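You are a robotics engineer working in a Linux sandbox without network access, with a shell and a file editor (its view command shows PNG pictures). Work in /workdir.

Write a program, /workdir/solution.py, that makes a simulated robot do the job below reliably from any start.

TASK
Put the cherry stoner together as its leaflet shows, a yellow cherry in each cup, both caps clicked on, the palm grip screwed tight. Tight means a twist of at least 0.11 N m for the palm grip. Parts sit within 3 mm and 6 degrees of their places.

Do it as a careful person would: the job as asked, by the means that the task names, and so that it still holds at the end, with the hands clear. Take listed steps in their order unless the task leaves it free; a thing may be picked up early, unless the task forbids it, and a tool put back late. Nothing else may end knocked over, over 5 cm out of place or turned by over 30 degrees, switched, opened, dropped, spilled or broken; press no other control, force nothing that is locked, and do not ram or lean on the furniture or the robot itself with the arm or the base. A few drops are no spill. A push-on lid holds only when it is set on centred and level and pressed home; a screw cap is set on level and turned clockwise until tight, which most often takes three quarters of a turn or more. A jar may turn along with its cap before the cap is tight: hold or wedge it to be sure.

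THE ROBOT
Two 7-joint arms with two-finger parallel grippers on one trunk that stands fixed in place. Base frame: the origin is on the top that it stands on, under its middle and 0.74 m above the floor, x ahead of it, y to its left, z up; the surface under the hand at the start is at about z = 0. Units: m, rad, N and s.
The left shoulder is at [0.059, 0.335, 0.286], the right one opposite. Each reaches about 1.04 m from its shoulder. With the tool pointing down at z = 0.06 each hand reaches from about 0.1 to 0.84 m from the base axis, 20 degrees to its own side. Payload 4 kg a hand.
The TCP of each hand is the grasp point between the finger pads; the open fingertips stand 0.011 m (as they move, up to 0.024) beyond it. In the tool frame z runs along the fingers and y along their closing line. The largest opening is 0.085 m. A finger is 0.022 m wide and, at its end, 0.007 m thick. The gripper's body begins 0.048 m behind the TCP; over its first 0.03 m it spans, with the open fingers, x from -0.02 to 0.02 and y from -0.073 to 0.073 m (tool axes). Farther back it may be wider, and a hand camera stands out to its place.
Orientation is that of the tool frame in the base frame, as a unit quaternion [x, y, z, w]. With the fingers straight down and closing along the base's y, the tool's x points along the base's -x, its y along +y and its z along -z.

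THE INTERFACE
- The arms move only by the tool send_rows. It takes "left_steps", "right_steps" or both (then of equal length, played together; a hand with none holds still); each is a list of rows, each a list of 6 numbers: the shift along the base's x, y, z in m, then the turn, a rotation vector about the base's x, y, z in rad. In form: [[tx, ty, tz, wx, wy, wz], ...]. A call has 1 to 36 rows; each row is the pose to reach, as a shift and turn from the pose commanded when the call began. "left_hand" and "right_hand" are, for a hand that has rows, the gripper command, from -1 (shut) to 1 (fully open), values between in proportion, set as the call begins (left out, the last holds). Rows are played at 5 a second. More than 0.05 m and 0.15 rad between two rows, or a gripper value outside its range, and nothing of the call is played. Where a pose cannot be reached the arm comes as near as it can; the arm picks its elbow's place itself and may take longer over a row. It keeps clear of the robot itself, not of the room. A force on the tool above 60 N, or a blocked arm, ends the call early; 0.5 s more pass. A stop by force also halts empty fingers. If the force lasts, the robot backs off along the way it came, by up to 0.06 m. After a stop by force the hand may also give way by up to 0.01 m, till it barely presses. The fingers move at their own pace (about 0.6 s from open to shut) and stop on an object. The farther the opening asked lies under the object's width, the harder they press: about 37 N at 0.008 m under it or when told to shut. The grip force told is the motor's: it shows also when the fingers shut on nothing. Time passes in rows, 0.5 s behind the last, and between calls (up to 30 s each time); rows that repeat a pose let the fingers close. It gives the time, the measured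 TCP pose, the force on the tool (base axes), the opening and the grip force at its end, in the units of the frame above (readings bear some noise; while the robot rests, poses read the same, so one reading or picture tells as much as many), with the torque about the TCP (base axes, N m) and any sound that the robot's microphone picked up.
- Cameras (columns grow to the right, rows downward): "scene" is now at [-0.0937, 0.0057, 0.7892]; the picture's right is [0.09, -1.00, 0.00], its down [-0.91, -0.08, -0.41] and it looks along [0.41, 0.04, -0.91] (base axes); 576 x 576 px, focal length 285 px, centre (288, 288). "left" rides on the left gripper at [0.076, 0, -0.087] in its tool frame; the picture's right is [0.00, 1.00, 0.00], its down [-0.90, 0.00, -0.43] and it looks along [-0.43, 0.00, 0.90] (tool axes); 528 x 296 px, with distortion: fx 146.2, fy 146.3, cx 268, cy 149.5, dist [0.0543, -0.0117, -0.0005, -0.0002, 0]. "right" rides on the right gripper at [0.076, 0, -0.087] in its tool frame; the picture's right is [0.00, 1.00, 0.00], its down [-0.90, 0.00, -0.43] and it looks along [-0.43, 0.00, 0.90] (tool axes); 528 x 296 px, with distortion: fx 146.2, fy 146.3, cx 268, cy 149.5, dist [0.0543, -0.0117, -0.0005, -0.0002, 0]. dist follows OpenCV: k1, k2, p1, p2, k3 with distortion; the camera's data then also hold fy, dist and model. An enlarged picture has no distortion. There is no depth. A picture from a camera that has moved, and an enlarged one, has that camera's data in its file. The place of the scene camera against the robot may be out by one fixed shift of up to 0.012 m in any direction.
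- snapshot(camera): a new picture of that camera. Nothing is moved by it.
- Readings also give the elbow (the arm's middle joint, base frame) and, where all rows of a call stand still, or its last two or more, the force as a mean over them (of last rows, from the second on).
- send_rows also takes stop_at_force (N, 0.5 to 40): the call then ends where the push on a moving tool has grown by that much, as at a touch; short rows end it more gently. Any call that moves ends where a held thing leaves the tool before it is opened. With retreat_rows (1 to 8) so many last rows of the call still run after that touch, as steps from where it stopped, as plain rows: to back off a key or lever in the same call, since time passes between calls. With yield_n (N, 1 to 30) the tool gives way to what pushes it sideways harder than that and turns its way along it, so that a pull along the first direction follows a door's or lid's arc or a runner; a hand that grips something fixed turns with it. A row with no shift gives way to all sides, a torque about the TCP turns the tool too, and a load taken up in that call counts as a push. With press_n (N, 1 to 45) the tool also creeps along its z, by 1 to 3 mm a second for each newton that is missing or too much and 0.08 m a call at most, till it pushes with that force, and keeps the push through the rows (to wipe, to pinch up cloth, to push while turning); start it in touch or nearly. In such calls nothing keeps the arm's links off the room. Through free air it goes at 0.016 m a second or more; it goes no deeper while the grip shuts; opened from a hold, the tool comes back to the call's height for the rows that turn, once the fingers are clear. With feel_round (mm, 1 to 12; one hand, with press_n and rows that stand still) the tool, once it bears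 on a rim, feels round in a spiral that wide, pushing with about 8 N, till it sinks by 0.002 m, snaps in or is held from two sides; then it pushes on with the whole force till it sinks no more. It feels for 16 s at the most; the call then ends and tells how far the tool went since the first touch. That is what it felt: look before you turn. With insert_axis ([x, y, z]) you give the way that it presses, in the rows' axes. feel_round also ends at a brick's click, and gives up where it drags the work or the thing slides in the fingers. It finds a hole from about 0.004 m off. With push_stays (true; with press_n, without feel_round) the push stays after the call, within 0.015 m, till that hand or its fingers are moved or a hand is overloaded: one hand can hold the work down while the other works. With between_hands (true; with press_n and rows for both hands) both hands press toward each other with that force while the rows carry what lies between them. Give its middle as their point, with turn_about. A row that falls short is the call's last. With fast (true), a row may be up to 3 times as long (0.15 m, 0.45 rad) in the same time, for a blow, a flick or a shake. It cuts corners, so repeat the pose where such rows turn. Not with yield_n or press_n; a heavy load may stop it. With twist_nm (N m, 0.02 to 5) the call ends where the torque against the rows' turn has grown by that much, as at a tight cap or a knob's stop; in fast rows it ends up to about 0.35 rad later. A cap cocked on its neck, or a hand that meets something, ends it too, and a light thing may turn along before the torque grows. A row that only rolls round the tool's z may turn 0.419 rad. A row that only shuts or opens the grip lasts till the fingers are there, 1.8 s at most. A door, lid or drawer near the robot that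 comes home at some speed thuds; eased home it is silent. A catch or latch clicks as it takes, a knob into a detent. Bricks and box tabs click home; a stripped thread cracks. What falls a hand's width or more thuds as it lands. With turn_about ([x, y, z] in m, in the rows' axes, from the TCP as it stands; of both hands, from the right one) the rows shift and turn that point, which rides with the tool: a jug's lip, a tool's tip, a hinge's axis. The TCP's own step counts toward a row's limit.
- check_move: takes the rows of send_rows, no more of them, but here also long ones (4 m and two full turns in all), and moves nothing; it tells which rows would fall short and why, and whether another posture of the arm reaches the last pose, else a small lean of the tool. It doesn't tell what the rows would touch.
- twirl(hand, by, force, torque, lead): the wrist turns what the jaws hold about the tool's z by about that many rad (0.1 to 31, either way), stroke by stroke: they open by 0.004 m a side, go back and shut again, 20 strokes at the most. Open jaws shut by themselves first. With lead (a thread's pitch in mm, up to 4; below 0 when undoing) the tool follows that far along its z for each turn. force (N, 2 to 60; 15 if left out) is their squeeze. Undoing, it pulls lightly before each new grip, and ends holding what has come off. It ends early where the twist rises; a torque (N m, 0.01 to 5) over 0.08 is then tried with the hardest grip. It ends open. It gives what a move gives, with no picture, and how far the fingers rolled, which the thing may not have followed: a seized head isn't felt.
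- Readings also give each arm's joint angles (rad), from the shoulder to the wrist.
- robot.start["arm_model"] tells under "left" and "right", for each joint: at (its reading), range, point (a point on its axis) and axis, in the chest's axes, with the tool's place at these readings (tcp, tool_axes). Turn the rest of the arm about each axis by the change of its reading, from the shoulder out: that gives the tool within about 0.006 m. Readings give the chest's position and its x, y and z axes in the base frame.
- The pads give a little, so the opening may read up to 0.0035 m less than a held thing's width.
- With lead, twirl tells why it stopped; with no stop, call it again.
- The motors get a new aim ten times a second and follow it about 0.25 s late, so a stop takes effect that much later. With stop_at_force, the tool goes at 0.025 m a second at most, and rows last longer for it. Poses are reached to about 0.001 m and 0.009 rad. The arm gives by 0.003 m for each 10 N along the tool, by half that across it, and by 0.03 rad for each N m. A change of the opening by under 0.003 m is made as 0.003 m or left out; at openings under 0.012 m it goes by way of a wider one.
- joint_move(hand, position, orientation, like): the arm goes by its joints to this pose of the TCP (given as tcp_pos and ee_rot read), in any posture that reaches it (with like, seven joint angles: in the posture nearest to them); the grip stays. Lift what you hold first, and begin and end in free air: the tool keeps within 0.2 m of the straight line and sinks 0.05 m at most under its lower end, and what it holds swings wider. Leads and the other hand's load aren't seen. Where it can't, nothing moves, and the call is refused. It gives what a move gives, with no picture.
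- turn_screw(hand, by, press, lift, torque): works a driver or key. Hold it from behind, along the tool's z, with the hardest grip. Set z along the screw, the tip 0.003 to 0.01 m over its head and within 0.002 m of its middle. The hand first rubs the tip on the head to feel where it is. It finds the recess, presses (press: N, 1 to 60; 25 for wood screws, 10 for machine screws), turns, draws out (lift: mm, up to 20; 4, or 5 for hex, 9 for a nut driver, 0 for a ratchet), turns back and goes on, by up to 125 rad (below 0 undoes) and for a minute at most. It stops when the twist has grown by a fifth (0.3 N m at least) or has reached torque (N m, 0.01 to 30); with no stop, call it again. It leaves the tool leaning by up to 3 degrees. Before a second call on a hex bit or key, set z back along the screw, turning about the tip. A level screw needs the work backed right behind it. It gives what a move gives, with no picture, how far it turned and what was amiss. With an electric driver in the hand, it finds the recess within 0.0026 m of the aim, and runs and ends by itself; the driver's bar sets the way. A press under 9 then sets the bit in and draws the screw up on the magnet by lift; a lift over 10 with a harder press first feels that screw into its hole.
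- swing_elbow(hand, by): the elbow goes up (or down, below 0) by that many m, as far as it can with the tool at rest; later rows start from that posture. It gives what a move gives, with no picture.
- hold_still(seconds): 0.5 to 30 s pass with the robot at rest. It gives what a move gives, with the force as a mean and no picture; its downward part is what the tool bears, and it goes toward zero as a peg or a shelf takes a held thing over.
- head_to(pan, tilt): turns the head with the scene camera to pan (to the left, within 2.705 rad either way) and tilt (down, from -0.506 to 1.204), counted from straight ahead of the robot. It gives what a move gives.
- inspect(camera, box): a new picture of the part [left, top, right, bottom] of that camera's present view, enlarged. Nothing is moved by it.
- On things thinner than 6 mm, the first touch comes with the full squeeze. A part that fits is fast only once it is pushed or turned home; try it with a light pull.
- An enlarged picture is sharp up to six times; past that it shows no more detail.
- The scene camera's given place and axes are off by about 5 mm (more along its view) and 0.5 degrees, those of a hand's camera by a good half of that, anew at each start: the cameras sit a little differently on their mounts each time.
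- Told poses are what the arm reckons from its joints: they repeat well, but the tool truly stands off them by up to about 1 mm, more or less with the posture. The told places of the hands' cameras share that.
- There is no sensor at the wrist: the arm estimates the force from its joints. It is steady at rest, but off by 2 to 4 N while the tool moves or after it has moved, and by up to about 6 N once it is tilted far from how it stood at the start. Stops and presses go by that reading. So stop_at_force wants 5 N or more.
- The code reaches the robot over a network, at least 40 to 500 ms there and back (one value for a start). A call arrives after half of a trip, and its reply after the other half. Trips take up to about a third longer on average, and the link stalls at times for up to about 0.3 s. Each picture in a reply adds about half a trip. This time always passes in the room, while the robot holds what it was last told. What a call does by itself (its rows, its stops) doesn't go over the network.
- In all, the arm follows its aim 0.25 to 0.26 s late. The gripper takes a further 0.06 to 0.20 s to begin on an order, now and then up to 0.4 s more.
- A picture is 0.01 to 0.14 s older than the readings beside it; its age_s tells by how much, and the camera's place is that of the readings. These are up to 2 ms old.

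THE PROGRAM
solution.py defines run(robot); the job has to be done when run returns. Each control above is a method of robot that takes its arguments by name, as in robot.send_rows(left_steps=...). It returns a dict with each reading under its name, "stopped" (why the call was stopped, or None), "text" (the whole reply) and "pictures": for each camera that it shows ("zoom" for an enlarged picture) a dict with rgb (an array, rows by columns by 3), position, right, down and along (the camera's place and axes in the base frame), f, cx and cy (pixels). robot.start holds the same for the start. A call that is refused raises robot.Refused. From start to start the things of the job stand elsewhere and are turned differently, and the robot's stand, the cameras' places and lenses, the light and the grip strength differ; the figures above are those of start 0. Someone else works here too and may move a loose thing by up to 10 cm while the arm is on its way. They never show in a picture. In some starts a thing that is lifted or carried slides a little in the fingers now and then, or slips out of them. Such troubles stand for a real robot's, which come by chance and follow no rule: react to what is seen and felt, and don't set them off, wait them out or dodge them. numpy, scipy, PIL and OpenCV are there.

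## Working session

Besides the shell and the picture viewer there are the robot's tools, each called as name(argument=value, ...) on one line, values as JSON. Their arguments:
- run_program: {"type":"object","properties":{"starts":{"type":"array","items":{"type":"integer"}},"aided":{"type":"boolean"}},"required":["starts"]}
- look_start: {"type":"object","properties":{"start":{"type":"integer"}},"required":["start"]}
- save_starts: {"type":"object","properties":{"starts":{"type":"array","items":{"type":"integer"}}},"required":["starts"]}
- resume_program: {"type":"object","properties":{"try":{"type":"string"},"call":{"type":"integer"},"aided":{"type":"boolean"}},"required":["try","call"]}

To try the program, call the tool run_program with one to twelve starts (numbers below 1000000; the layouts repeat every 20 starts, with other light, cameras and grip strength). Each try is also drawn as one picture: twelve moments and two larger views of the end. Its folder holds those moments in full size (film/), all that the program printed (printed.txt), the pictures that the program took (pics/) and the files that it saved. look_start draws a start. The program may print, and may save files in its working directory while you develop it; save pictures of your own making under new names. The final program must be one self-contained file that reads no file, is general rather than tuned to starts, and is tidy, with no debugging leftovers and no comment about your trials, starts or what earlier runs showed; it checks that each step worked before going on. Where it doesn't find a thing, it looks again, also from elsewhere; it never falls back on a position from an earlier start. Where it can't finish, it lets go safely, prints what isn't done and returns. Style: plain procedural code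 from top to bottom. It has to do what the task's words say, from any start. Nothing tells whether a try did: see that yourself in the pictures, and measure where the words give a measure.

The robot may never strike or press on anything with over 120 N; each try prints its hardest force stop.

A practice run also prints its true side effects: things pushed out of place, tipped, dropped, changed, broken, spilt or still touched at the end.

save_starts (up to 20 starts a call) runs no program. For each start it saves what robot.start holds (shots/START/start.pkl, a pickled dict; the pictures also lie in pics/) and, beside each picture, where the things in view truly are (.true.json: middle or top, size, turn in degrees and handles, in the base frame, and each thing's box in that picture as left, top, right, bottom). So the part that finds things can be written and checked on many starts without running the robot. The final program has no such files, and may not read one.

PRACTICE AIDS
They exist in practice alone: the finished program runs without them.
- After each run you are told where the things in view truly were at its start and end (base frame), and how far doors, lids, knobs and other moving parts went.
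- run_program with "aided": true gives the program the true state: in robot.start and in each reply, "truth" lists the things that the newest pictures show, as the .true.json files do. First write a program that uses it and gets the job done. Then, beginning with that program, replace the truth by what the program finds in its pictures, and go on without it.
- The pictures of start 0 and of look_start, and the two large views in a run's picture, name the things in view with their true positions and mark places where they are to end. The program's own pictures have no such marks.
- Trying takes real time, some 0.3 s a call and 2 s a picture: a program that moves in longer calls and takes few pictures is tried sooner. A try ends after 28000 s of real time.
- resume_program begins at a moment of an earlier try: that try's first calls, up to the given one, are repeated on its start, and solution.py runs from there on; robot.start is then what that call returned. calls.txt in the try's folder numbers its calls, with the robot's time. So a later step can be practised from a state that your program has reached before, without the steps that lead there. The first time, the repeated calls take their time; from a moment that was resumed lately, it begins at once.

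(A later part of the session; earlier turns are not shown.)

run_program(starts=[41000,41001,41002,41003,41004,41005,41006,41007,41008,41009], aided=false)

```text
start 41000: the program ran to its end; ended at 783 s after 397 calls; force stops 0; side effects: none; picture: runs/043_start41000/film.png
truly, at the start (base frame, m): stone tray middle [0.463, 0.285, 0.012], turned -103.0 degrees; cup plate middle [0.253, -0.02, 0.005], turned -90.0 degrees; yellow cherry middle [0.288, -0.007, 0.012], turned -93.0 degrees; yellow cherry middle [0.383, 0.297, 0.012], turned -138.0 degrees; yellow cherry middle [0.27, -0.059, 0.022], turned 40.0 degrees; yellow cherry middle [0.122, 0.23, 0.012], turned 119.0 degrees; yellow cherry middle [0.271, -0.134, 0.022], turned 75.0 degrees; yellow cherry middle [0.17, 0.094, 0.012], turned -156.0 degrees; return spring middle [0.283, -0.334, 0.028], turned -68.0 degrees; return spring middle [0.271, -0.173, 0.028], turned -133.0 degrees; punch bar middle [0.486, -0.016, 0.037], turned 84.0 degrees; post cap middle [0.48, -0.298, 0.01], turned 25.0 degrees; palm grip middle [0.149, -0.148, 0.017], turned 62.0 degrees; cherry holder middle [0.318, 0.24, 0.007], turned -90.0 degrees; spring holder middle [0.428, -0.27, 0.016], turned -90.0 degrees; punch bar holder middle [0.49, 0.015, 0.023], turned -96.0 degrees
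truly, at the end (base frame, m): stone tray middle [0.358, -0.019, 0.029], turned -90.0 degrees; cup plate middle [0.359, -0.021, 0.049], turned -90.0 degrees; yellow cherry middle [0.359, -0.037, 0.063], turned -17.0 degrees; yellow cherry middle [0.359, 0.059, 0.063], turned 129.0 degrees; yellow cherry middle [0.359, -0.101, 0.063], turned 175.0 degrees; yellow cherry middle [0.359, 0.027, 0.063], turned -124.0 degrees; yellow cherry middle [0.359, -0.069, 0.063], turned 121.0 degrees; yellow cherry middle [0.359, -0.005, 0.063], turned 50.0 degrees; return spring middle [0.357, 0.096, 0.082], turned 36.0 degrees; return spring middle [0.358, -0.136, 0.082], turned -167.0 degrees; punch bar middle [0.358, -0.019, 0.107], turned 90.0 degrees; post cap middle [0.358, 0.096, 0.133], turned 22.0 degrees; post cap middle [0.358, -0.136, 0.133], turned 22.0 degrees; palm grip middle [0.358, -0.019, 0.139], turned 34.0 degrees; blue chive pot middle [0.438, -0.535, 0.057], turned -90.0 degrees; orange basil pot middle [0.388, -0.445, 0.046], turned -90.0 degrees

start 41001: the program ran to its end; ended at 797 s after 405 calls; force stops 0; side effects: none; picture: runs/043_start41001/film.png
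truly, at the start (base frame, m): stone tray middle [0.398, 0.295, 0.012], turned -90.0 degrees; cup plate middle [0.19, 0.068, 0.005], turned 78.0 degrees; yellow cherry middle [0.492, 0.27, 0.012], turned -115.0 degrees; yellow cherry middle [0.039, 0.165, 0.012], turned 116.0 degrees; yellow cherry middle [0.134, 0.28, 0.012], turned 179.0 degrees; yellow cherry middle [0.183, 0.329, 0.012], turned -35.0 degrees; yellow cherry middle [0.343, 0.263, 0.012], turned 173.0 degrees; yellow cherry middle [0.201, 0.077, 0.022], turned -120.0 degrees; return spring middle [0.163, -0.099, 0.007], turned -12.0 degrees; return spring middle [0.333, -0.316, 0.028], turned 171.0 degrees; punch bar middle [0.415, 0.011, 0.037], turned -82.0 degrees; palm grip middle [0.212, -0.134, 0.017], turned -164.0 degrees; spring holder middle [0.378, -0.22, 0.016], turned -90.0 degrees; cherry stoner leaflet middle [0.578, -0.005, 0.133], turned -89.0 degrees; punch bar holder middle [0.415, 0.011, 0.023], turned -82.0 degrees; cherry holder middle [0.268, 0.29, 0.007], turned -90.0 degrees
truly, at the end (base frame, m): stone tray middle [0.307, 0.03, 0.029], turned -90.0 degrees; cup plate middle [0.308, 0.03, 0.049], turned 90.0 degrees; yellow cherry middle [0.307, -0.05, 0.063], turned -69.0 degrees; yellow cherry middle [0.308, 0.014, 0.063], turned -33.0 degrees; yellow cherry middle [0.308, 0.11, 0.063], turned -59.0 degrees; yellow cherry middle [0.308, 0.078, 0.063], turned 73.0 degrees; yellow cherry middle [0.308, 0.046, 0.063], turned 69.0 degrees; yellow cherry middle [0.308, -0.018, 0.063], turned 134.0 degrees; return spring middle [0.308, 0.147, 0.082], turned -33.0 degrees; return spring middle [0.307, -0.086, 0.082], turned 113.0 degrees; punch bar middle [0.307, 0.031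, 0.107], turned -90.0 degrees; post cap middle [0.308, -0.086, 0.133], turned -117.0 degrees; post cap middle [0.308, 0.146, 0.133], turned 97.0 degrees; palm grip middle [0.307, 0.031, 0.139], turned 46.0 degrees; blue chive pot middle [0.388, -0.485, 0.057], turned -90.0 degrees; herb planter leaflet middle [0.597, -0.71, 0.133], turned -90.0 degrees

start 41002: the program ran to its end; ended at 702 s after 359 calls; force stops 0; side effects: none; picture: runs/043_start41002/film.png
truly, at the start (base frame, m): stone tray middle [0.463, 0.221, 0.012], turned -93.0 degrees; cup plate middle [0.277, -0.003, 0.005], turned -90.0 degrees; yellow cherry middle [0.122, 0.093, 0.012], turned -136.0 degrees; yellow cherry middle [0.394, 0.353, 0.012], turned -117.0 degrees; yellow cherry middle [0.137, 0.268, 0.012], turned 23.0 degrees; yellow cherry middle [0.405, 0.306, 0.012], turned -92.0 degrees; yellow cherry middle [0.398, 0.263, 0.012], turned -104.0 degrees; yellow cherry middle [0.159, -0.095, 0.012], turned -54.0 degrees; return spring middle [0.243, -0.21, 0.028], turned -106.0 degrees; return spring middle [0.333, -0.359, 0.028], turned -39.0 degrees; punch bar middle [0.453, -0.066, 0.037], turned -90.0 degrees; post cap middle [0.13, -0.17, 0.01], turned 103.0 degrees; post cap middle [0.505, 0.033, 0.01], turned -129.0 degrees; palm grip middle [0.322, -0.207, 0.017], turned 84.0 degrees; punch bar holder middle [0.453, -0.066, 0.023], turned -90.0 degrees; cherry stoner leaflet middle [0.647, -0.02, 0.133], turned -90.0 degrees
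truly, at the end (base frame, m): stone tray middle [0.357, -0.02, 0.029], turned -90.0 degrees; cup plate middle [0.358, -0.02, 0.049], turned -90.0 degrees; yellow cherry middle [0.358, -0.004, 0.063], turned 118.0 degrees; yellow cherry middle [0.358, -0.1, 0.063], turned -161.0 degrees; yellow cherry middle [0.358, 0.06, 0.063], turned 158.0 degrees; yellow cherry middle [0.358, -0.068, 0.063], turned 143.0 degrees; yellow cherry middle [0.358, -0.036, 0.063], turned 3.0 degrees; yellow cherry middle [0.358, 0.028, 0.063], turned 50.0 degrees; return spring middle [0.357, -0.137, 0.082], turned 75.0 degrees; return spring middle [0.357, 0.096, 0.082], turned -40.0 degrees; punch bar middle [0.357, -0.019, 0.107], turned -90.0 degrees; post cap middle [0.358, 0.096, 0.133], turned 88.0 degrees; post cap middle [0.358, -0.136, 0.133], turned 52.0 degrees; palm grip middle [0.357, -0.019, 0.139], turned -126.0 degrees; blue chive pot middle [0.438, -0.535, 0.057], turned -90.0 degrees; orange basil pot middle [0.388, -0.445, 0.046], turned -90.0 degrees

start 41003: the program ran to its end; ended at 749 s after 367 calls; force stops 0; side effects: none; picture: runs/043_start41003/film.png
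truly, at the start (base frame, m): stone tray middle [0.478, 0.284, 0.012], turned 111.0 degrees; cup plate middle [0.253, -0.02, 0.005], turned -90.0 degrees; yellow cherry middle [0.222, 0.325, 0.012], turned 141.0 degrees; yellow cherry middle [0.301, -0.006, 0.012], turned 91.0 degrees; yellow cherry middle [0.17, 0.024, 0.012], turned -164.0 degrees; yellow cherry middle [0.17, 0.114, 0.012], turned -120.0 degrees; yellow cherry middle [0.067, 0.064, 0.012], turned 3.0 degrees; yellow cherry middle [0.264, 0.081, 0.022], turned 68.0 degrees; return spring middle [0.213, -0.004, 0.028], turned 80.0 degrees; return spring middle [0.372, -0.275, 0.028], turned 10.0 degrees; punch bar middle [0.507, -0.05, 0.037], turned -92.0 degrees; post cap middle [0.505, -0.271, 0.01], turned -160.0 degrees; post cap middle [0.216, -0.227, 0.01], turned 54.0 degrees; palm grip middle [0.11, -0.207, 0.017], turned -68.0 degrees; cherry holder middle [0.318, 0.24, 0.007], turned -90.0 degrees; spring holder middle [0.428, -0.27, 0.016], turned -90.0 degrees
truly, at the end (base frame, m): stone tray middle [0.357, -0.02, 0.029], turned 90.0 degrees; cup plate middle [0.357, -0.021, 0.049], turned -90.0 degrees; yellow cherry middle [0.357, 0.027, 0.063], turned -177.0 degrees; yellow cherry middle [0.357, 0.059, 0.063], turned -179.0 degrees; yellow cherry middle [0.357, -0.069, 0.063], turned -74.0 degrees; yellow cherry middle [0.357, -0.005, 0.063], turned 89.0 degrees; yellow cherry middle [0.357, -0.037, 0.063], turned 27.0 degrees; yellow cherry middle [0.357, -0.101, 0.063], turned 160.0 degrees; return spring middle [0.358, -0.136, 0.082], turned 66.0 degrees; return spring middle [0.358, 0.096, 0.082], turned 14.0 degrees; punch bar middle [0.357, -0.02, 0.107], turned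 -90.0 degrees; post cap middle [0.357, -0.136, 0.133], turned -69.0 degrees; post cap middle [0.357, 0.096, 0.133], turned -125.0 degrees; palm grip middle [0.357, -0.02, 0.139], turned -110.0 degrees; blue chive pot middle [0.438, -0.535, 0.057], turned -90.0 degrees; orange basil pot middle [0.388, -0.445, 0.046], turned -90.0 degrees

start 41004: the program ran to its end; ended at 923 s after 447 calls; force stops 0; side effects: none; picture: runs/043_start41004/film.png
truly, at the start (base frame, m): stone tray middle [0.448, 0.245, 0.012], turned -90.0 degrees; cup plate middle [0.242, -0.026, 0.005], turned -90.0 degrees; yellow cherry middle [0.594, 0.227, 0.012], turned -143.0 degrees; yellow cherry middle [0.346, 0.383, 0.012], turned -139.0 degrees; yellow cherry middle [0.158, 0.126, 0.012], turned -48.0 degrees; yellow cherry middle [0.506, 0.139, 0.012], turned 41.0 degrees; yellow cherry middle [0.155, 0.357, 0.012], turned -159.0 degrees; yellow cherry middle [0.389, 0.313, 0.012], turned -50.0 degrees; return spring middle [0.495, -0.166, 0.028], turned 120.0 degrees; return spring middle [0.284, -0.308, 0.028], turned -42.0 degrees; punch bar middle [0.132, 0.083, 0.012], turned 104.0 degrees; post cap middle [0.186, -0.182, 0.01], turned -114.0 degrees; post cap middle [0.177, -0.118, 0.01], turned -174.0 degrees; palm grip middle [0.583, -0.362, 0.017], turned 114.0 degrees; cherry stoner leaflet middle [0.644, -0.029, 0.133], turned -91.0 degrees; punch bar holder middle [0.473, -0.02, 0.023], turned -90.0 degrees
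truly, at the end (base frame, m): stone tray middle [0.358, -0.02, 0.029], turned -90.0 degrees; cup plate middle [0.357, -0.021, 0.049], turned -90.0 degrees; yellow cherry middle [0.357, -0.069, 0.063], turned 50.0 degrees; yellow cherry middle [0.357, -0.005, 0.063], turned -81.0 degrees; yellow cherry middle [0.357, 0.059, 0.063], turned -144.0 degrees; yellow cherry middle [0.357, -0.101, 0.063], turned 117.0 degrees; yellow cherry middle [0.357, 0.027, 0.063], turned 116.0 degrees; yellow cherry middle [0.357, -0.037, 0.063], turned -137.0 degrees; return spring middle [0.357, -0.136, 0.082], turned 164.0 degrees; return spring middle [0.357, 0.096, 0.082], turned -55.0 degrees; punch bar middle [0.357, -0.02, 0.107], turned 90.0 degrees; post cap middle [0.357, 0.096, 0.133], turned 112.0 degrees; post cap middle [0.358, -0.136, 0.133], turned 7.0 degrees; palm grip middle [0.357, -0.02, 0.139], turned -155.0 degrees; blue chive pot middle [0.438, -0.535, 0.057], turned -90.0 degrees; orange basil pot middle [0.388, -0.445, 0.046], turned -90.0 degrees
Setback: the spring has slipped.

start 41005: the program ran to its end; ended at 2370 s after 1765 calls; force stops 0; side effects: none; picture: runs/043_start41005/film.png
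truly, at the start (base frame, m): stone tray middle [0.496, 0.321, 0.012], turned 3.0 degrees; cup plate middle [0.261, -0.017, 0.005], turned -92.0 degrees; yellow cherry middle [0.398, 0.251, 0.012], turned 95.0 degrees; yellow cherry middle [0.2, -0.004, 0.012], turned -74.0 degrees; yellow cherry middle [0.188, 0.059, 0.012], turned 18.0 degrees; yellow cherry middle [0.259, -0.065, 0.019], turned -73.0 degrees; yellow cherry middle [0.191, -0.098, 0.012], turned 60.0 degrees; yellow cherry middle [0.214, 0.159, 0.012], turned -13.0 degrees; return spring middle [0.161, -0.189, 0.028], turned 155.0 degrees; return spring middle [0.165, -0.276, 0.028], turned 138.0 degrees; punch bar middle [0.448, 0.058, 0.037], turned -93.0 degrees; post cap middle [0.512, -0.379, 0.01], turned 101.0 degrees; post cap middle [0.287, -0.342, 0.01], turned 50.0 degrees; palm grip middle [0.313, -0.254, 0.017], turned -118.0 degrees; cherry stoner leaflet middle [0.6, -0.008, 0.133], turned -90.0 degrees; orange basil pot middle [0.388, -0.445, 0.046], turned -90.0 degrees
truly, at the end (base frame, m): stone tray middle [0.358, -0.02, 0.029], turned -90.0 degrees; cup plate middle [0.358, -0.085, 0.043], turned -91.0 degrees; yellow cherry middle [0.398, 0.251, 0.012], turned 95.0 degrees; yellow cherry middle [0.2, -0.004, 0.012], turned -74.0 degrees; yellow cherry middle [0.188, 0.059, 0.012], turned 18.0 degrees; yellow cherry middle [0.191, -0.098, 0.012], turned 60.0 degrees; yellow cherry middle [0.214, 0.159, 0.012], turned -13.0 degrees; return spring middle [0.161, -0.189, 0.028], turned 155.0 degrees; return spring middle [0.165, -0.276, 0.028], turned 138.0 degrees; punch bar middle [0.448, 0.058, 0.037], turned -93.0 degrees; post cap middle [0.512, -0.379, 0.01],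 turned 101.0 degrees; post cap middle [0.287, -0.342, 0.01], turned 50.0 degrees; palm grip middle [0.313, -0.254, 0.017], turned -118.0 degrees; blue chive pot middle [0.438, -0.535, 0.057], turned -90.0 degrees; yellow thyme pot middle [0.298, -0.53, 0.044], turned -90.0 degrees; orange basil pot middle [0.388, -0.445, 0.046], turned -90.0 degrees
Setback: the plate is not in its seat.
Setback: no plate can be found.
Setback: no plate can be found.
Setback: no plate can be found.
Setback: no plate can be found.
Setback: no plate can be found.
Setback: no plate can be found.
Setback: no plate can be found.
Setback: no plate can be found.
Setback: no plate can be found.
Setback: no plate can be found.
Setback: no plate can be found.
Setback: no plate can be found.
Setback: no plate can be found.
Setback: no plate can be found.
Setback: no plate can be found.
Setback: no plate can be found.
Setback: no plate can be found.
Setback: no plate can be found.
Setback: no plate can be found.
Not done: plate, cherry, cherry, cherry, cherry, cherry, cherry, spring, spring, bar, cap, cap, palm grip

start 41006: the program ran to its end; ended at 889 s after 406 calls; force stops 0; side effects: none; picture: runs/043_start41006/film.png
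truly, at the start (base frame, m): stone tray middle [0.435, 0.452, 0.012], turned -104.0 degrees; cup plate middle [0.171, 0.287, 0.005], turned -85.0 degrees; yellow cherry middle [0.127, 0.551, 0.012], turned 46.0 degrees; yellow cherry middle [0.15, 0.405, 0.022], turned 69.0 degrees; yellow cherry middle [0.119, 0.482, 0.012], turned -52.0 degrees; yellow cherry middle [0.253, 0.138, 0.012], turned -111.0 degrees; yellow cherry middle [0.506, 0.312, 0.012], turned -7.0 degrees; yellow cherry middle [0.187, 0.523, 0.012], turned 148.0 degrees; return spring middle [0.497, -0.075, 0.028], turned -104.0 degrees; return spring middle [0.4, 0.023, 0.028], turned 92.0 degrees; punch bar middle [0.478, 0.133, 0.037], turned -83.0 degrees; post cap middle [0.32, -0.05, 0.01], turned 58.0 degrees; palm grip middle [0.147, 0.071, 0.017], turned -68.0 degrees; stoner base middle [0.358, 0.18, 0.068], turned -90.0 degrees; punch bar holder middle [0.478, 0.133, 0.023], turned -83.0 degrees; spring holder middle [0.428, -0.07, 0.016], turned -90.0 degrees
truly, at the end (base frame, m): stone tray middle [0.357, 0.181, 0.029], turned -90.0 degrees; cup plate middle [0.358, 0.181, 0.049], turned -90.0 degrees; yellow cherry middle [0.358, 0.229, 0.063], turned -103.0 degrees; yellow cherry middle [0.358, 0.133, 0.063], turned -37.0 degrees; yellow cherry middle [0.358, 0.261, 0.063], turned -41.0 degrees; yellow cherry middle [0.358, 0.165, 0.063], turned 145.0 degrees; yellow cherry middle [0.358, 0.101, 0.063], turned 52.0 degrees; yellow cherry middle [0.358, 0.197, 0.063], turned 14.0 degrees; return spring middle [0.357, 0.064, 0.082], turned -29.0 degrees; return spring middle [0.357, 0.296, 0.082], turned -88.0 degrees; punch bar middle [0.357, 0.181, 0.107], turned -90.0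 degrees; post cap middle [0.358, 0.064, 0.133], turned -152.0 degrees; post cap middle [0.358, 0.296, 0.133], turned 25.0 degrees; palm grip middle [0.357, 0.181, 0.139], turned 114.0 degrees; planter tank middle [0.433, -0.56, 0.034], turned -90.0 degrees; herb planter leaflet middle [0.647, -0.56, 0.133], turned -90.0 degrees

start 41007: the program ran to its end; ended at 746 s after 411 calls; force stops 0; side effects: none; picture: runs/043_start41007/film.png
truly, at the start (base frame, m): stone tray middle [0.479, 0.259, 0.012], turned 90.0 degrees; cup plate middle [0.253, -0.02, 0.005], turned -90.0 degrees; yellow cherry middle [0.412, 0.204, 0.012], turned -179.0 degrees; yellow cherry middle [0.286, 0.055, 0.012], turned 4.0 degrees; yellow cherry middle [0.193, -0.054, 0.012], turned 171.0 degrees; yellow cherry middle [0.143, 0.09, 0.012], turned 125.0 degrees; yellow cherry middle [0.29, 0.35, 0.012], turned 160.0 degrees; yellow cherry middle [0.177, -0.009, 0.012], turned -131.0 degrees; return spring middle [0.174, -0.275, 0.028], turned -155.0 degrees; return spring middle [0.214, -0.336, 0.028], turned 169.0 degrees; punch bar middle [0.497, 0.012, 0.037], turned -94.0 degrees; post cap middle [0.501, -0.208, 0.01], turned 125.0 degrees; post cap middle [0.281, -0.264, 0.01], turned -104.0 degrees; palm grip middle [0.216, -0.197, 0.017], turned -33.0 degrees; cherry holder middle [0.318, 0.24, 0.007], turned -90.0 degrees; punch bar holder middle [0.497, 0.012, 0.023], turned -94.0 degrees
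truly, at the end (base frame, m): stone tray middle [0.358, -0.02, 0.029], turned 90.0 degrees; cup plate middle [0.358, -0.02, 0.049], turned -90.0 degrees; yellow cherry middle [0.358, -0.1, 0.063], turned -74.0 degrees; yellow cherry middle [0.358, -0.068, 0.063], turned -72.0 degrees; yellow cherry middle [0.358, -0.004, 0.063], turned -82.0 degrees; yellow cherry middle [0.358, 0.028, 0.063], turned 1.0 degrees; yellow cherry middle [0.358, 0.06, 0.063], turned 145.0 degrees; yellow cherry middle [0.358, -0.036, 0.063], turned 20.0 degrees; return spring middle [0.358, -0.136, 0.082], turned 160.0 degrees; return spring middle [0.358, 0.097, 0.082], turned -85.0 degrees; punch bar middle [0.358, -0.019, 0.107], turned -90.0 degrees; post cap middle [0.358, -0.136, 0.133], turned 164.0 degrees; post cap middle [0.358, 0.096, 0.133], turned 70.0 degrees; palm grip middle [0.358, -0.019, 0.139], turned 145.0 degrees; blue chive pot middle [0.438, -0.535, 0.057], turned -90.0 degrees; yellow thyme pot middle [0.298, -0.53, 0.044], turned -90.0 degrees
Setback: the palm grip is not where it was.

start 41008: the program ran to its end; ended at 828 s after 404 calls; force stops 0; side effects: none; picture: runs/043_start41008/film.png
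truly, at the start (base frame, m): stone tray middle [0.434, 0.245, 0.012], turned -85.0 degrees; cup plate middle [0.253, -0.02, 0.005], turned -90.0 degrees; yellow cherry middle [0.062, 0.229, 0.012], turned -166.0 degrees; yellow cherry middle [0.17, 0.007, 0.012], turned -88.0 degrees; yellow cherry middle [0.179, 0.113, 0.012], turned -171.0 degrees; yellow cherry middle [0.208, 0.24, 0.012], turned 110.0 degrees; yellow cherry middle [0.263, 0.369, 0.012], turned 100.0 degrees; yellow cherry middle [0.262, 0.065, 0.022], turned 118.0 degrees; return spring middle [0.29, -0.013, 0.028], turned -16.0 degrees; return spring middle [0.217, -0.09, 0.028], turned -85.0 degrees; punch bar middle [0.448, -0.019, 0.037], turned -88.0 degrees; post cap middle [0.314, -0.244, 0.01], turned 35.0 degrees; post cap middle [0.248, -0.255, 0.01], turned 14.0 degrees; palm grip middle [0.256, -0.368, 0.017], turned -164.0 degrees; punch bar holder middle [0.448, -0.019, 0.023], turned -88.0 degrees; stoner base middle [0.358, -0.02, 0.068], turned -90.0 degrees
truly, at the end (base frame, m): stone tray middle [0.358, -0.02, 0.029], turned -90.0 degrees; cup plate middle [0.357, -0.02, 0.049], turned -90.0 degrees; yellow cherry middle [0.357, 0.06, 0.063], turned -41.0 degrees; yellow cherry middle [0.357, -0.068, 0.063], turned -15.0 degrees; yellow cherry middle [0.357, -0.036, 0.063], turned 84.0 degrees; yellow cherry middle [0.357, -0.004, 0.063], turned -10.0 degrees; yellow cherry middle [0.357, 0.028, 0.063], turned 1.0 degrees; yellow cherry middle [0.357, -0.1, 0.063], turned 11.0 degrees; return spring middle [0.358, -0.137, 0.082], turned 135.0 degrees; return spring middle [0.358, 0.095, 0.082], turned 95.0 degrees; punch bar middle [0.358, -0.021, 0.107], turned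 -90.0 degrees; post cap middle [0.358, -0.136, 0.133], turned -146.0 degrees; post cap middle [0.358, 0.096, 0.133], turned -160.0 degrees; palm grip middle [0.358, -0.021, 0.139], turned -102.0 degrees; blue chive pot middle [0.438, -0.535, 0.057], turned -90.0 degrees; yellow thyme pot middle [0.298, -0.53, 0.044], turned -90.0 degrees

start 41009: the program ran to its end; ended at 794 s after 418 calls; force stops 0; side effects: none; picture: runs/043_start41009/film.png
truly, at the start (base frame, m): stone tray middle [0.488, 0.385, 0.012], turned -133.0 degrees; cup plate middle [0.17, -0.001, 0.005], turned 91.0 degrees; yellow cherry middle [0.277, 0.434, 0.012], turned 173.0 degrees; yellow cherry middle [0.049, 0.233, 0.012], turned 55.0 degrees; yellow cherry middle [0.332, 0.479, 0.012], turned -149.0 degrees; yellow cherry middle [0.147, 0.338, 0.012], turned -75.0 degrees; yellow cherry middle [0.251, 0.214, 0.012], turned -87.0 degrees; yellow cherry middle [0.168, 0.281, 0.012], turned 12.0 degrees; return spring middle [0.477, -0.149, 0.028], turned 171.0 degrees; return spring middle [0.43, -0.052, 0.028], turned 170.0 degrees; punch bar middle [0.456, 0.138, 0.037], turned -87.0 degrees; post cap middle [0.275, -0.111, 0.01], turned 85.0 degrees; post cap middle [0.257, -0.292, 0.01], turned 13.0 degrees; palm grip middle [0.157, -0.224, 0.017], turned 110.0 degrees; stoner base middle [0.358, 0.08, 0.068], turned -90.0 degrees; cherry holder middle [0.318, 0.34, 0.007], turned -90.0 degrees
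truly, at the end (base frame, m): stone tray middle [0.357, 0.079, 0.029], turned -90.0 degrees; cup plate middle [0.358, 0.08, 0.049], turned 90.0 degrees; yellow cherry middle [0.357, 0.128, 0.063], turned 11.0 degrees; yellow cherry middle [0.358, 0.096, 0.063], turned -94.0 degrees; yellow cherry middle [0.358, 0.032, 0.063], turned 94.0 degrees; yellow cherry middle [0.357, 0.16, 0.063], turned -155.0 degrees; yellow cherry middle [0.358, 0.0, 0.063], turned 154.0 degrees; yellow cherry middle [0.358, 0.064, 0.063], turned 132.0 degrees; return spring middle [0.358, -0.037, 0.082], turned -9.0 degrees; return spring middle [0.358, 0.196, 0.082], turned -130.0 degrees; punch bar middle [0.358, 0.081, 0.107], turned 90.0 degrees; post cap middle [0.358, -0.036, 0.133], turned -95.0 degrees; post cap middle [0.358, 0.196, 0.133], turned -160.0 degrees; palm grip middle [0.358, 0.081, 0.139], turned 113.0 degrees; planter tank middle [0.433, -0.66, 0.034], turned -90.0 degrees; herb planter leaflet middle [0.647, -0.66, 0.133], turned -90.0 degrees
Setback: the bar is not where it was.
```

View /workdir/runs/043_start41005/film.png

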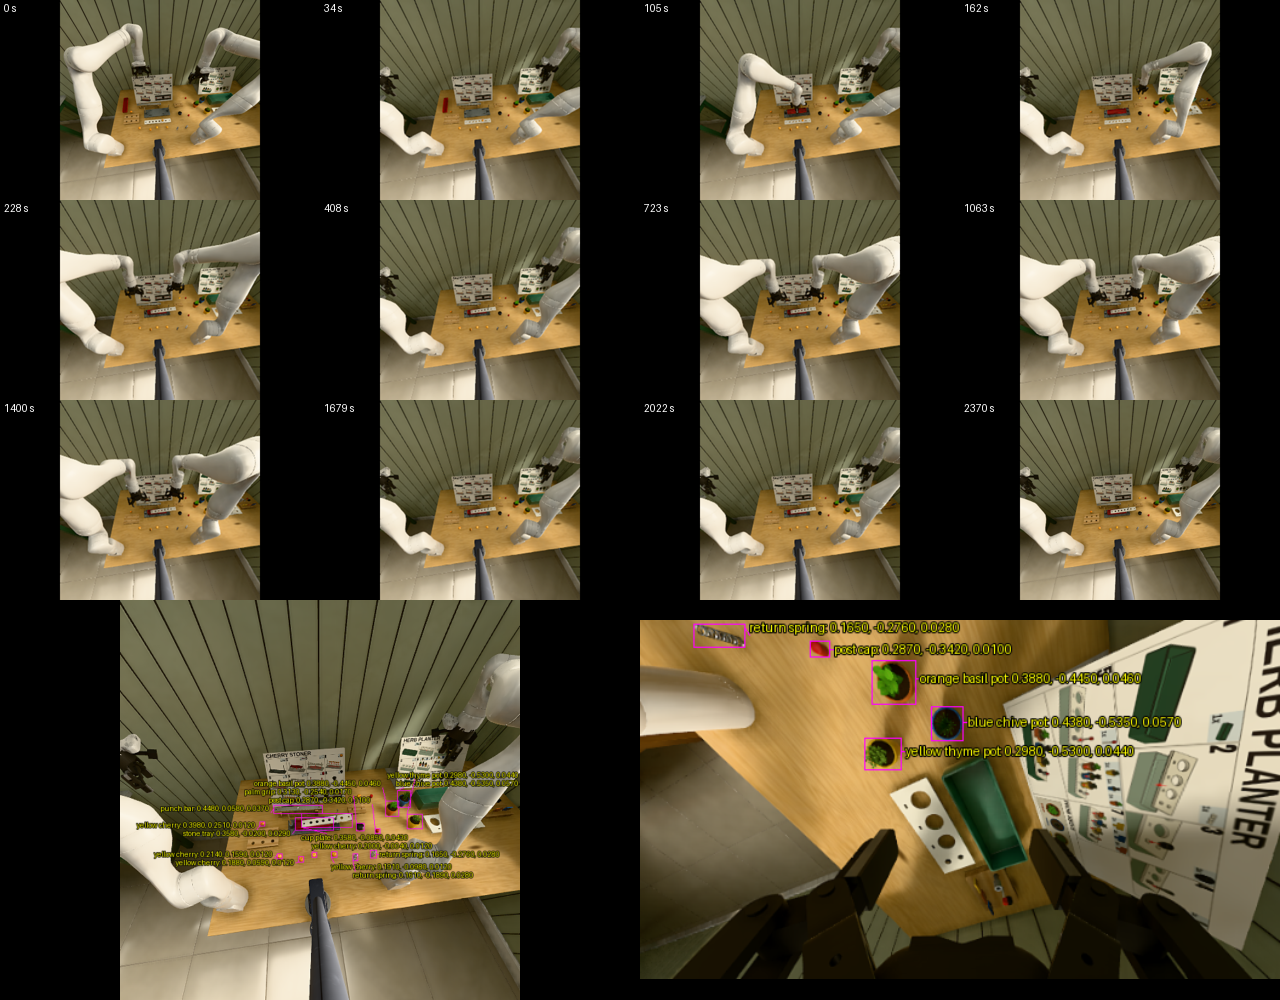

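```bash
cd /workdir && ls runs/043_start41005 | head; ls runs/043_start41005/pics | wc -l; sed -n 1,175p runs/043_start41005/calls.txt | grep -v inspect | cut -c1-220; cat dev/v.py; cat dev/hooks.py
```

```text
calls.txt
film
film.png
pics
printed.txt
solution.py
2902
1 1.0 s send_rows
2 4.9 s send_rows
11 11.4 s send_rows
20 16.9 s send_rows
29 22.2 s send_rows
38 26.7 s send_rows
47 29.8 s send_rows
48 33.9 s send_rows
49 69.1 s send_rows
52 73.6 s send_rows
53 78.0 s send_rows
56 82.0 s send_rows
59 84.3 s send_rows
60 87.8 s send_rows
61 92.7 s send_rows
62 97.7 s send_rows
67 104.6 s send_rows
71 108.3 s send_rows
72 109.2 s send_rows
73 110.2 s send_rows
74 113.7 s send_rows
78 119.8 s send_rows
79 125.5 s send_rows
80 133.4 s joint_move
81 135.5 s send_rows
83 139.2 s send_rows
85 140.7 s send_rows
87 144.5 s send_rows
88 147.8 s send_rows
89 152.1 s send_rows
90 155.2 s send_rows
91 157.0 s send_rows
92 158.1 s send_rows
93 161.6 s send_rows
96 166.4 s send_rows
97 167.9 s send_rows
100 170.5 s send_rows
101 171.4 s send_rows
104 175.4 s send_rows
107 177.7 s send_rows
108 181.2 s send_rows
109 183.5 s send_rows
114 186.0 s send_rows
118 190.1 s send_rows
122 194.9 s send_rows
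123 196.0 s send_rows
124 199.5 s send_rows
128 203.0 s send_rows
129 208.3 s send_rows
130 209.3 s send_rows
131 210.4 s send_rows
140 217.0 s send_rows
149 222.2 s send_rows
158 227.5 s send_rows
167 232.0 s send_rows
import sys
__name__='x'
exec(open('/workdir/dev/fv.py').read())
items=[]
for a in sys.argv[1:]:
    r,n=a.split(':'); d=loadfit('%s/fit%04d.pkl'%(glob.glob('runs/'+r+'*')[0],int(n)))
    items+=[('%s %s %.2f'%(a,d['kind'],d['match']),cv2.resize(im,(528,int(528*im.shape[0]/im.shape[1]))) if im.shape[0]<im.shape[1] else cv2.resize(im,(296,296))) for im in draw(d)]
sheet(items,cols=3)


# ================================================================ dev hooks
import builtins, pickle, time, traceback, functools, os
np.set_printoptions(precision=4, suppress=True, linewidth=200)
LOG = open('log.txt', 'w')
D = SimpleNamespace(n=0, pics=0, last=None, aided=False)
def log(*a):
    builtins.print('[%d %.0f]' % (D.n, S.reading.get('clock', 0)), *a, file=LOG, flush=True)
def mm(p): return np.round(np.asarray(p) * 1000, 1).tolist()
def six(M): return mm(M[:3, 3]) + np.round(np.degrees(Rotation.from_matrix(M[:3, :3]).as_rotvec()), 1).tolist()
def swivel(hand):
    m = np.array([1, SIDE[hand], 1]); T = tool(hand)
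    span = (T[:3, 3] - WRIST_TO_TCP * T[:3, 2]) * m - SHOULDER; a = unit(span); o = unit(np.cross(UP, a))
    e = np.array(S.reading[hand + '_elbow']) * m - SHOULDER
    return np.arctan2(e @ o, e @ np.cross(a, o))
def print(*a):
    log('PRINT', *a); builtins.print(*a)
NAMES = {'stone tray': 'tray', 'cup plate': 'plate', 'yellow cherry': 'cherry', 'return spring': 'spring', 'punch bar': 'bar', 'post cap': 'cap', 'palm grip': 'palm grip', 'stoner base': 'base'}
def truth(kind, pose, cams=('scene',)):
    if not (D.aided and TRUTH_SHOTS): return ''
    c = apply(pose, boxes_round([np.vstack(SOLIDS[kind])])[0][0])
    for cam in cams:
        L = [t for t in _command('snapshot', camera=cam).get('truth', []) if NAMES.get(t['name']) == kind]; D.n += 1
        if L:
            t = min(L, key=lambda t: np.linalg.norm(c - t['centre']))
            if np.linalg.norm(c - t['centre']) < 0.05:
                return 'TRUE-belief %s tilt %s dyaw %.1f' % (mm(np.array(t['centre']) - c), t['tilt'], (t['yaw'] - np.degrees(yaw_of(pose)) + 90) % 180 - 90)
    return 'no truth'
_command = command
def command(name, **k):
    r = _command(name, **k); D.n += 1
    if name == 'inspect': D.pics += 1
    elif name == 'send_rows':
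        for h in HANDS:
            if h + '_steps' in k:
                extra = {q: v for q, v in k.items() if not q.endswith('_steps') and not q.startswith(OTHER[h])}
                odd = {q: v for q, v in r.items() if not q.startswith(('left_', 'right_', 'chest', 'head', 'left joints', 'right joints')) and q not in ('text', 'truth', 'pictures', 'clock') and v}
                odd.pop('stops so far', 0); odd = {q[:40]: (v[:12] + '..' + v[v.find(':'):][:32] if q == 'stopped' else str(v)[:80]) for q, v in odd.items()}
                log('   rows', h, len(k[h + '_steps']), ' '.join('%s=%s' % (q.replace('stop_at_force', 'stop').replace(h + '_', ''), round(v, 2) if isinstance(v, float) else v) for q, v in extra.items()), '->', mm(tool(h)[:3, 3]), 'gap %.1f' % (1000 * opening(h)), 'F', np.round(r[h + '_contact_force'], 1).tolist(), ('sw %.2f' % swivel(h)) if not -0.1 < swivel(h) < 0.7 else '', odd or '')
    elif name != 'snapshot':
        log('   ', name, {q: v for q, v in k.items() if not q.endswith('_steps')}, {q: v for q, v in r.items() if not q.startswith(('left_', 'right_', 'chest', 'head', 'left joints', 'right joints')) and q not in ('text', 'truth', 'pictures', 'clock') and v})
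    return r
_fit = fit
def fit(seen, pose, pictures, *a, **k):
    out = _fit(seen, pose, pictures, *a, **k)
    if D.last and D.last[5] is pictures and D.last[1] is pose and D.last[3] >= out[1]: return out
    D.last = (seen.kind, pose, out[0], out[1], len(pictures), pictures, seen); return out
def fit_text():
    kind, a, b, match, n, pictures, seen = D.last; c = SOLIDS[kind][0].mean(0)
    if KEEP:
        pickle.dump(dict(kind=kind, seen=[k for k, x in enumerate(SIGHTS) if x.kind == kind and abs(x.rest[2, 2] - seen.rest[2, 2]) < 0.01][0], before=a, after=b, match=match, mount=S.mount, tools={h: tool(h) for h in HANDS},
                         pictures=[dict(camera=p.camera, rgb=cv2.imencode('.png', p.rgb)[1], told=p.told, f=p.f, centre=p.centre, clear=np.packbits(p.clear), wood=p.wood) for p in pictures]), open('fit%04d.pkl' % D.n, 'wb'))
    return '%s match %.2f moved %s turned %s (%d pics to #%d)' % (kind, match, mm(apply(b, c) - apply(a, c)), np.round(np.degrees(rotation_between(a, b)), 1).tolist(), n, D.pics)
def wrap(name, before=None, after=None):
    inner = globals().get(name)
    if inner is None: return
    def outer(*a, **k):
        if before: before(*a, **k)
        t = time.process_time()
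        try:
            out = inner(*a, **k)
        except Setback as e:
            if after and D.last and name in FITTERS: log(' ', name, 'FAILED', fit_text())
            raise
        D.dt = time.process_time() - t
        if after: after(out, *a, **k)
        return out
    globals()[name] = outer
FITTERS = ('confirm', 'look_at_load', 'in_place', 'grip')
def clear_last(*a, **k): D.last = None
wrap('confirm', clear_last, lambda out, thing, *a, **k: log('  confirm', fit_text()))
wrap('in_place', clear_last, lambda out, thing, *a, **k: log('  in_place', out, fit_text()))
wrap('look_at_load', clear_last, lambda out, hand, *a, **k: log('  load', 'SLID' if out else '', fit_text() if D.last else 'cherry match', truth(S.load[hand].thing.kind, S.load[hand].thing.pose, (hand, 'scene'))))
wrap('grip', clear_last, lambda out, plan: D.last and log('  grip', fit_text()))
wrap('calibrate', None, lambda out, *a: log('calibrate', out, '%.1fs' % D.dt))
wrap('align_readings', None, lambda out, hand, *a: log('offset', hand, mm(S.reading_offset[hand])))
def dump_stock(pictures, area, mounted):
    if KEEP: pickle.dump(dict(mount=S.mount, area=area, pictures=[dict(camera=p.camera, rgb=cv2.imencode('.png', p.rgb)[1], told=p.told, f=p.f, centre=p.centre, clear=np.packbits(p.clear), wood=p.wood) for p in pictures]), open('stock%04d.pkl' % D.n, 'wb'))
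wrap('take_stock', dump_stock, lambda out, *a: log('stock missing', [k for k in PARTS if shortfall(k)], 'mounted', sum(bool(t.step) for t in S.things), '%.1fs' % D.dt, 'clutter', len(S.clutter), 'wall %.3f' % S.wall, [(t.kind, [int(v) for v in mm(t.pose[:3, 3])], round(float(getattr(t, 'merit', 0)), 2)) for t in S.things if not t.step]))
wrap('take', lambda p: log(' plan', p.thing.kind, p.hand, 'cost %.2f' % p.cost, p.way.style, 'gap', mm(p.way.gap), 'from', mm(p.thing.pose[:3, 3]), 'to', mm(p.place[:3, 3])))
wrap('take_over', lambda p: log(' HANDOVER', p.hand, 'cost %.2f' % p.cost, p.way.style))
wrap('examine', lambda t: log(' EXAMINE', t.kind, six(t.pose)), lambda o, t: log('   examined', six(t.pose), truth(t.kind, t.pose, HANDS + ('scene',))))
wrap('fasten', lambda t: (save_state(), log('FASTEN', t.kind)))
wrap('feel', lambda h, g: log('  feel to', mm(g[:3, 3])))
if 0: wrap('best_plan', None, lambda p, things, *a, **k: log(' plan', things[0].kind, '%.1fs' % D.dt, p and (p.hand, 'cost %.2f' % p.cost, p.way.style, 'gap', mm(p.way.gap), 'from', mm(p.thing.pose[:3, 3]), 'to', mm(p.target[:3, 3]))))
def save_state(*a):
    st = {k: v for k, v in vars(S).items() if k not in ('robot', 'reading', 'lens')}
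    st['lens'] = {c: {q: (np.zeros(np.shape(v), np.uint8) if q == 'rgb' else v) for q, v in L.items()} for c, L in S.lens.items()}
    st['lens'] = {c: dict(L, rgb=np.broadcast_to(0, L['rgb'].shape).shape) for c, L in st['lens'].items()}
    pickle.dump((st, STEPS, SIGHTS), open('state%04d.pkl' % D.n, 'wb'))
wrap('work_on', lambda step: (save_state(), log('WORK', step.kind, mm(step.seat[:3, 3]))))
class Stop(BaseException): pass
def _stop(*a, **k):
    D.setbacks = getattr(D, 'setbacks', 0) + 1
    if D.setbacks >= STOP: raise Stop()
wrap('free_hands', _stop)
_run = run
def run(robot):
    D.aided = 'truth' in robot.start
    global begin, survey
    if RESUME:
        st, steps, sights = pickle.load(open(RESUME, 'rb')); D.n = int(RESUME[-8:-4])
        for L in st['lens'].values(): L['rgb'] = np.zeros(L['rgb'], np.uint8)
        ident = lambda L, x: [k for k, y in enumerate(L) if y is x][0]
        for t in st['things']:
            t.moves = 0
            if t.step: t.step = STEPS[ident(steps, t.step)]
            if hasattr(t, 'seen'): t.seen = [x for x in SIGHTS if x.kind == t.kind and np.abs(x.rest - t.seen.rest).max() < 0.01][0]
        real_survey = survey
        def begin(robot):
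            S.sounds = ''; S.blocked = NO_POINTS; S.wall = 0.75; S.reading_offset = dict.fromkeys(HANDS, np.zeros((2, 3))); vars(S).update(st); S.robot, S.reading = robot, robot.start
            if globals().get('RESURVEY'): D.n = RESURVEY; S.last_kind = open_steps()[0].kind; S.busy_hand = None; [forget_aim(h) for h in HANDS]
        def survey(*a, **k):
            global survey
            survey = real_survey
            if globals().get('RESURVEY'): survey()
    try:
        (globals().get('experiment') or _run)(robot)
    except Stop: log('STOP')
    except Exception:
        log(traceback.format_exc()); builtins.print('CRASH', traceback.format_exc()[-600:])
    if D.aided or 1:
        try: log('FINAL', [(NAMES[t['name']], t['centre'], t['tilt']) for t in _command('snapshot', camera='scene').get('truth', []) if t['name'] in NAMES])
        except Exception: pass
    log('END cpu %.0f' % time.process_time(), 'pics', D.pics)
```

```bash
cd /workdir && ls runs/043_start41005/pics | sed -n 1,260p | grep png | tr '\n' ' ' | cut -c1-2500; echo; sed -n 100,131p runs/043_start41005/calls.txt; cat mont.py | head -30
```

```text
000_left.png 000_right.png 000_scene.png 003_zoom.png 005_zoom.png 006_zoom.png 007_zoom.png 008_zoom.png 009_zoom.png 010_zoom.png 011_zoom.png 014_zoom.png 015_zoom.png 016_zoom.png 017_zoom.png 018_zoom.png 019_zoom.png 020_zoom.png 021_zoom.png 024_zoom.png 025_zoom.png 026_zoom.png 027_zoom.png 028_zoom.png 029_zoom.png 030_zoom.png 031_zoom.png 034_zoom.png 035_zoom.png 036_zoom.png 037_zoom.png 038_zoom.png 039_zoom.png 040_zoom.png 041_zoom.png 043_zoom.png 044_zoom.png 045_zoom.png 047_zoom.png 048_zoom.png 049_zoom.png 050_zoom.png 051_zoom.png 057_zoom.png 058_zoom.png 062_zoom.png 063_zoom.png 065_zoom.png 066_zoom.png 074_zoom.png 075_zoom.png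 076_zoom.png 077_zoom.png 080_zoom.png 081_zoom.png 082_zoom.png 088_zoom.png 089_zoom.png 090_zoom.png 097_zoom.png 099_zoom.png 1000_zoom.png 1001_zoom.png 1002_zoom.png 1003_zoom.png 1004_zoom.png 1005_zoom.png 1006_zoom.png 1007_zoom.png 1009_zoom.png 1010_zoom.png 1011_zoom.png 1012_zoom.png 1013_zoom.png 1014_zoom.png 1015_zoom.png 1016_zoom.png 1018_zoom.png 1019_zoom.png 1020_zoom.png 1021_zoom.png 1022_zoom.png 1023_zoom.png 1024_zoom.png 1025_zoom.png 1027_zoom.png 1028_zoom.png 1029_zoom.png 102_zoom.png 1030_zoom.png 1031_zoom.png 1032_zoom.png 1033_zoom.png 1034_zoom.png 1040_zoom.png 1041_zoom.png 1042_zoom.png 1043_zoom.png 1044_zoom.png 1045_zoom.png 1046_zoom.png 1047_zoom.png 1049_zoom.png 1050_zoom.png 1051_zoom.png 1052_zoom.png 1053_zoom.png 1054_zoom.png 1055_zoom.png 1056_zoom.png 1058_zoom.png 1059_zoom.png 1060_zoom.png 1061_zoom.png 1062_zoom.png 1063_zoom.png 1064_zoom.png 1065_zoom.png 1067_zoom.png 1068_zoom.png 1069_zoom.png 1070_zoom.png 1071_zoom.png 1072_zoom.png 1073_zoom.png 1074_zoom.png 1076_zoom.png 1077_zoom.png 1078_zoom.png 1079_zoom.png 

100 170.5 s send_rows
101 171.4 s send_rows
102 171.6 s inspect
103 171.8 s inspect
104 175.4 s send_rows
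105 175.6 s inspect
106 175.8 s inspect
107 177.7 s send_rows
108 181.2 s send_rows
109 183.5 s send_rows
110 183.6 s inspect
111 183.9 s inspect
112 184.2 s inspect
113 184.5 s inspect
114 186.0 s send_rows
115 186.1 s inspect
116 186.4 s inspect
117 186.7 s inspect
118 190.1 s send_rows
119 190.3 s inspect
120 190.5 s inspect
121 190.8 s inspect
122 194.9 s send_rows
123 196.0 s send_rows
124 199.5 s send_rows
125 199.6 s inspect
126 199.9 s inspect
127 200.1 s inspect
128 203.0 s send_rows
129 208.3 s send_rows
130 209.3 s send_rows
131 210.4 s send_rows
import sys
from PIL import Image, ImageDraw
def mont(files, out, cols=2, scale=1.0, label=True):
    ims=[Image.open(f).convert('RGB') for f in files]
    ims=[i.resize((int(i.width*scale),int(i.height*scale)),Image.LANCZOS) for i in ims]
    w=max(i.width for i in ims); h=max(i.height for i in ims)
    rows=(len(ims)+cols-1)//cols
    M=Image.new('RGB',(w*cols,h*rows))
    for k,i in enumerate(ims):
        if label:
            ImageDraw.Draw(i).text((3,3),'/'.join(files[k].split('/')[-3:]).replace('pics/',''),fill=(255,0,255))
        M.paste(i,((k%cols)*w,(k//cols)*h))
    M.save(out)
if __name__=='__main__':
    mont(sys.argv[4:], sys.argv[1], int(sys.argv[2]), float(sys.argv[3]))
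```

```bash
cd /workdir && ls runs/043_start41005/pics | grep png | sort -n | sed -n 55,85p | tr '\n' ' '; F=$(ls runs/043_start41005/pics | grep png | sort -n | sed -n 60,79p | sed 's#^#runs/043_start41005/pics/#'); python3 - $F <<'E'
import sys
from PIL import Image, ImageDraw
fs=sys.argv[1:]
W,H=400,260
M=Image.new('RGB',(W*4,H*5))
for k,f in enumerate(fs):
    i=Image.open(f).convert('RGB'); i.thumbnail((W,H)); ImageDraw.Draw(i).text((3,3),f.split('/')[-1],fill=(255,0,255)); M.paste(i,((k%4)*W,(k//4)*H))
M.save('/tmp/a.png')
E
```

```text
081_zoom.png 082_zoom.png 088_zoom.png 089_zoom.png 090_zoom.png 097_zoom.png 099_zoom.png 102_zoom.png 112_zoom.png 113_zoom.png 116_zoom.png 117_zoom.png 121_zoom.png 122_zoom.png 124_zoom.png 125_zoom.png 130_zoom.png 131_zoom.png 132_zoom.png 133_zoom.png 135_zoom.png 136_zoom.png 137_zoom.png 139_zoom.png 140_zoom.png 141_zoom.png 146_zoom.png 147_zoom.png 148_zoom.png 154_zoom.png 155_zoom.png 
```

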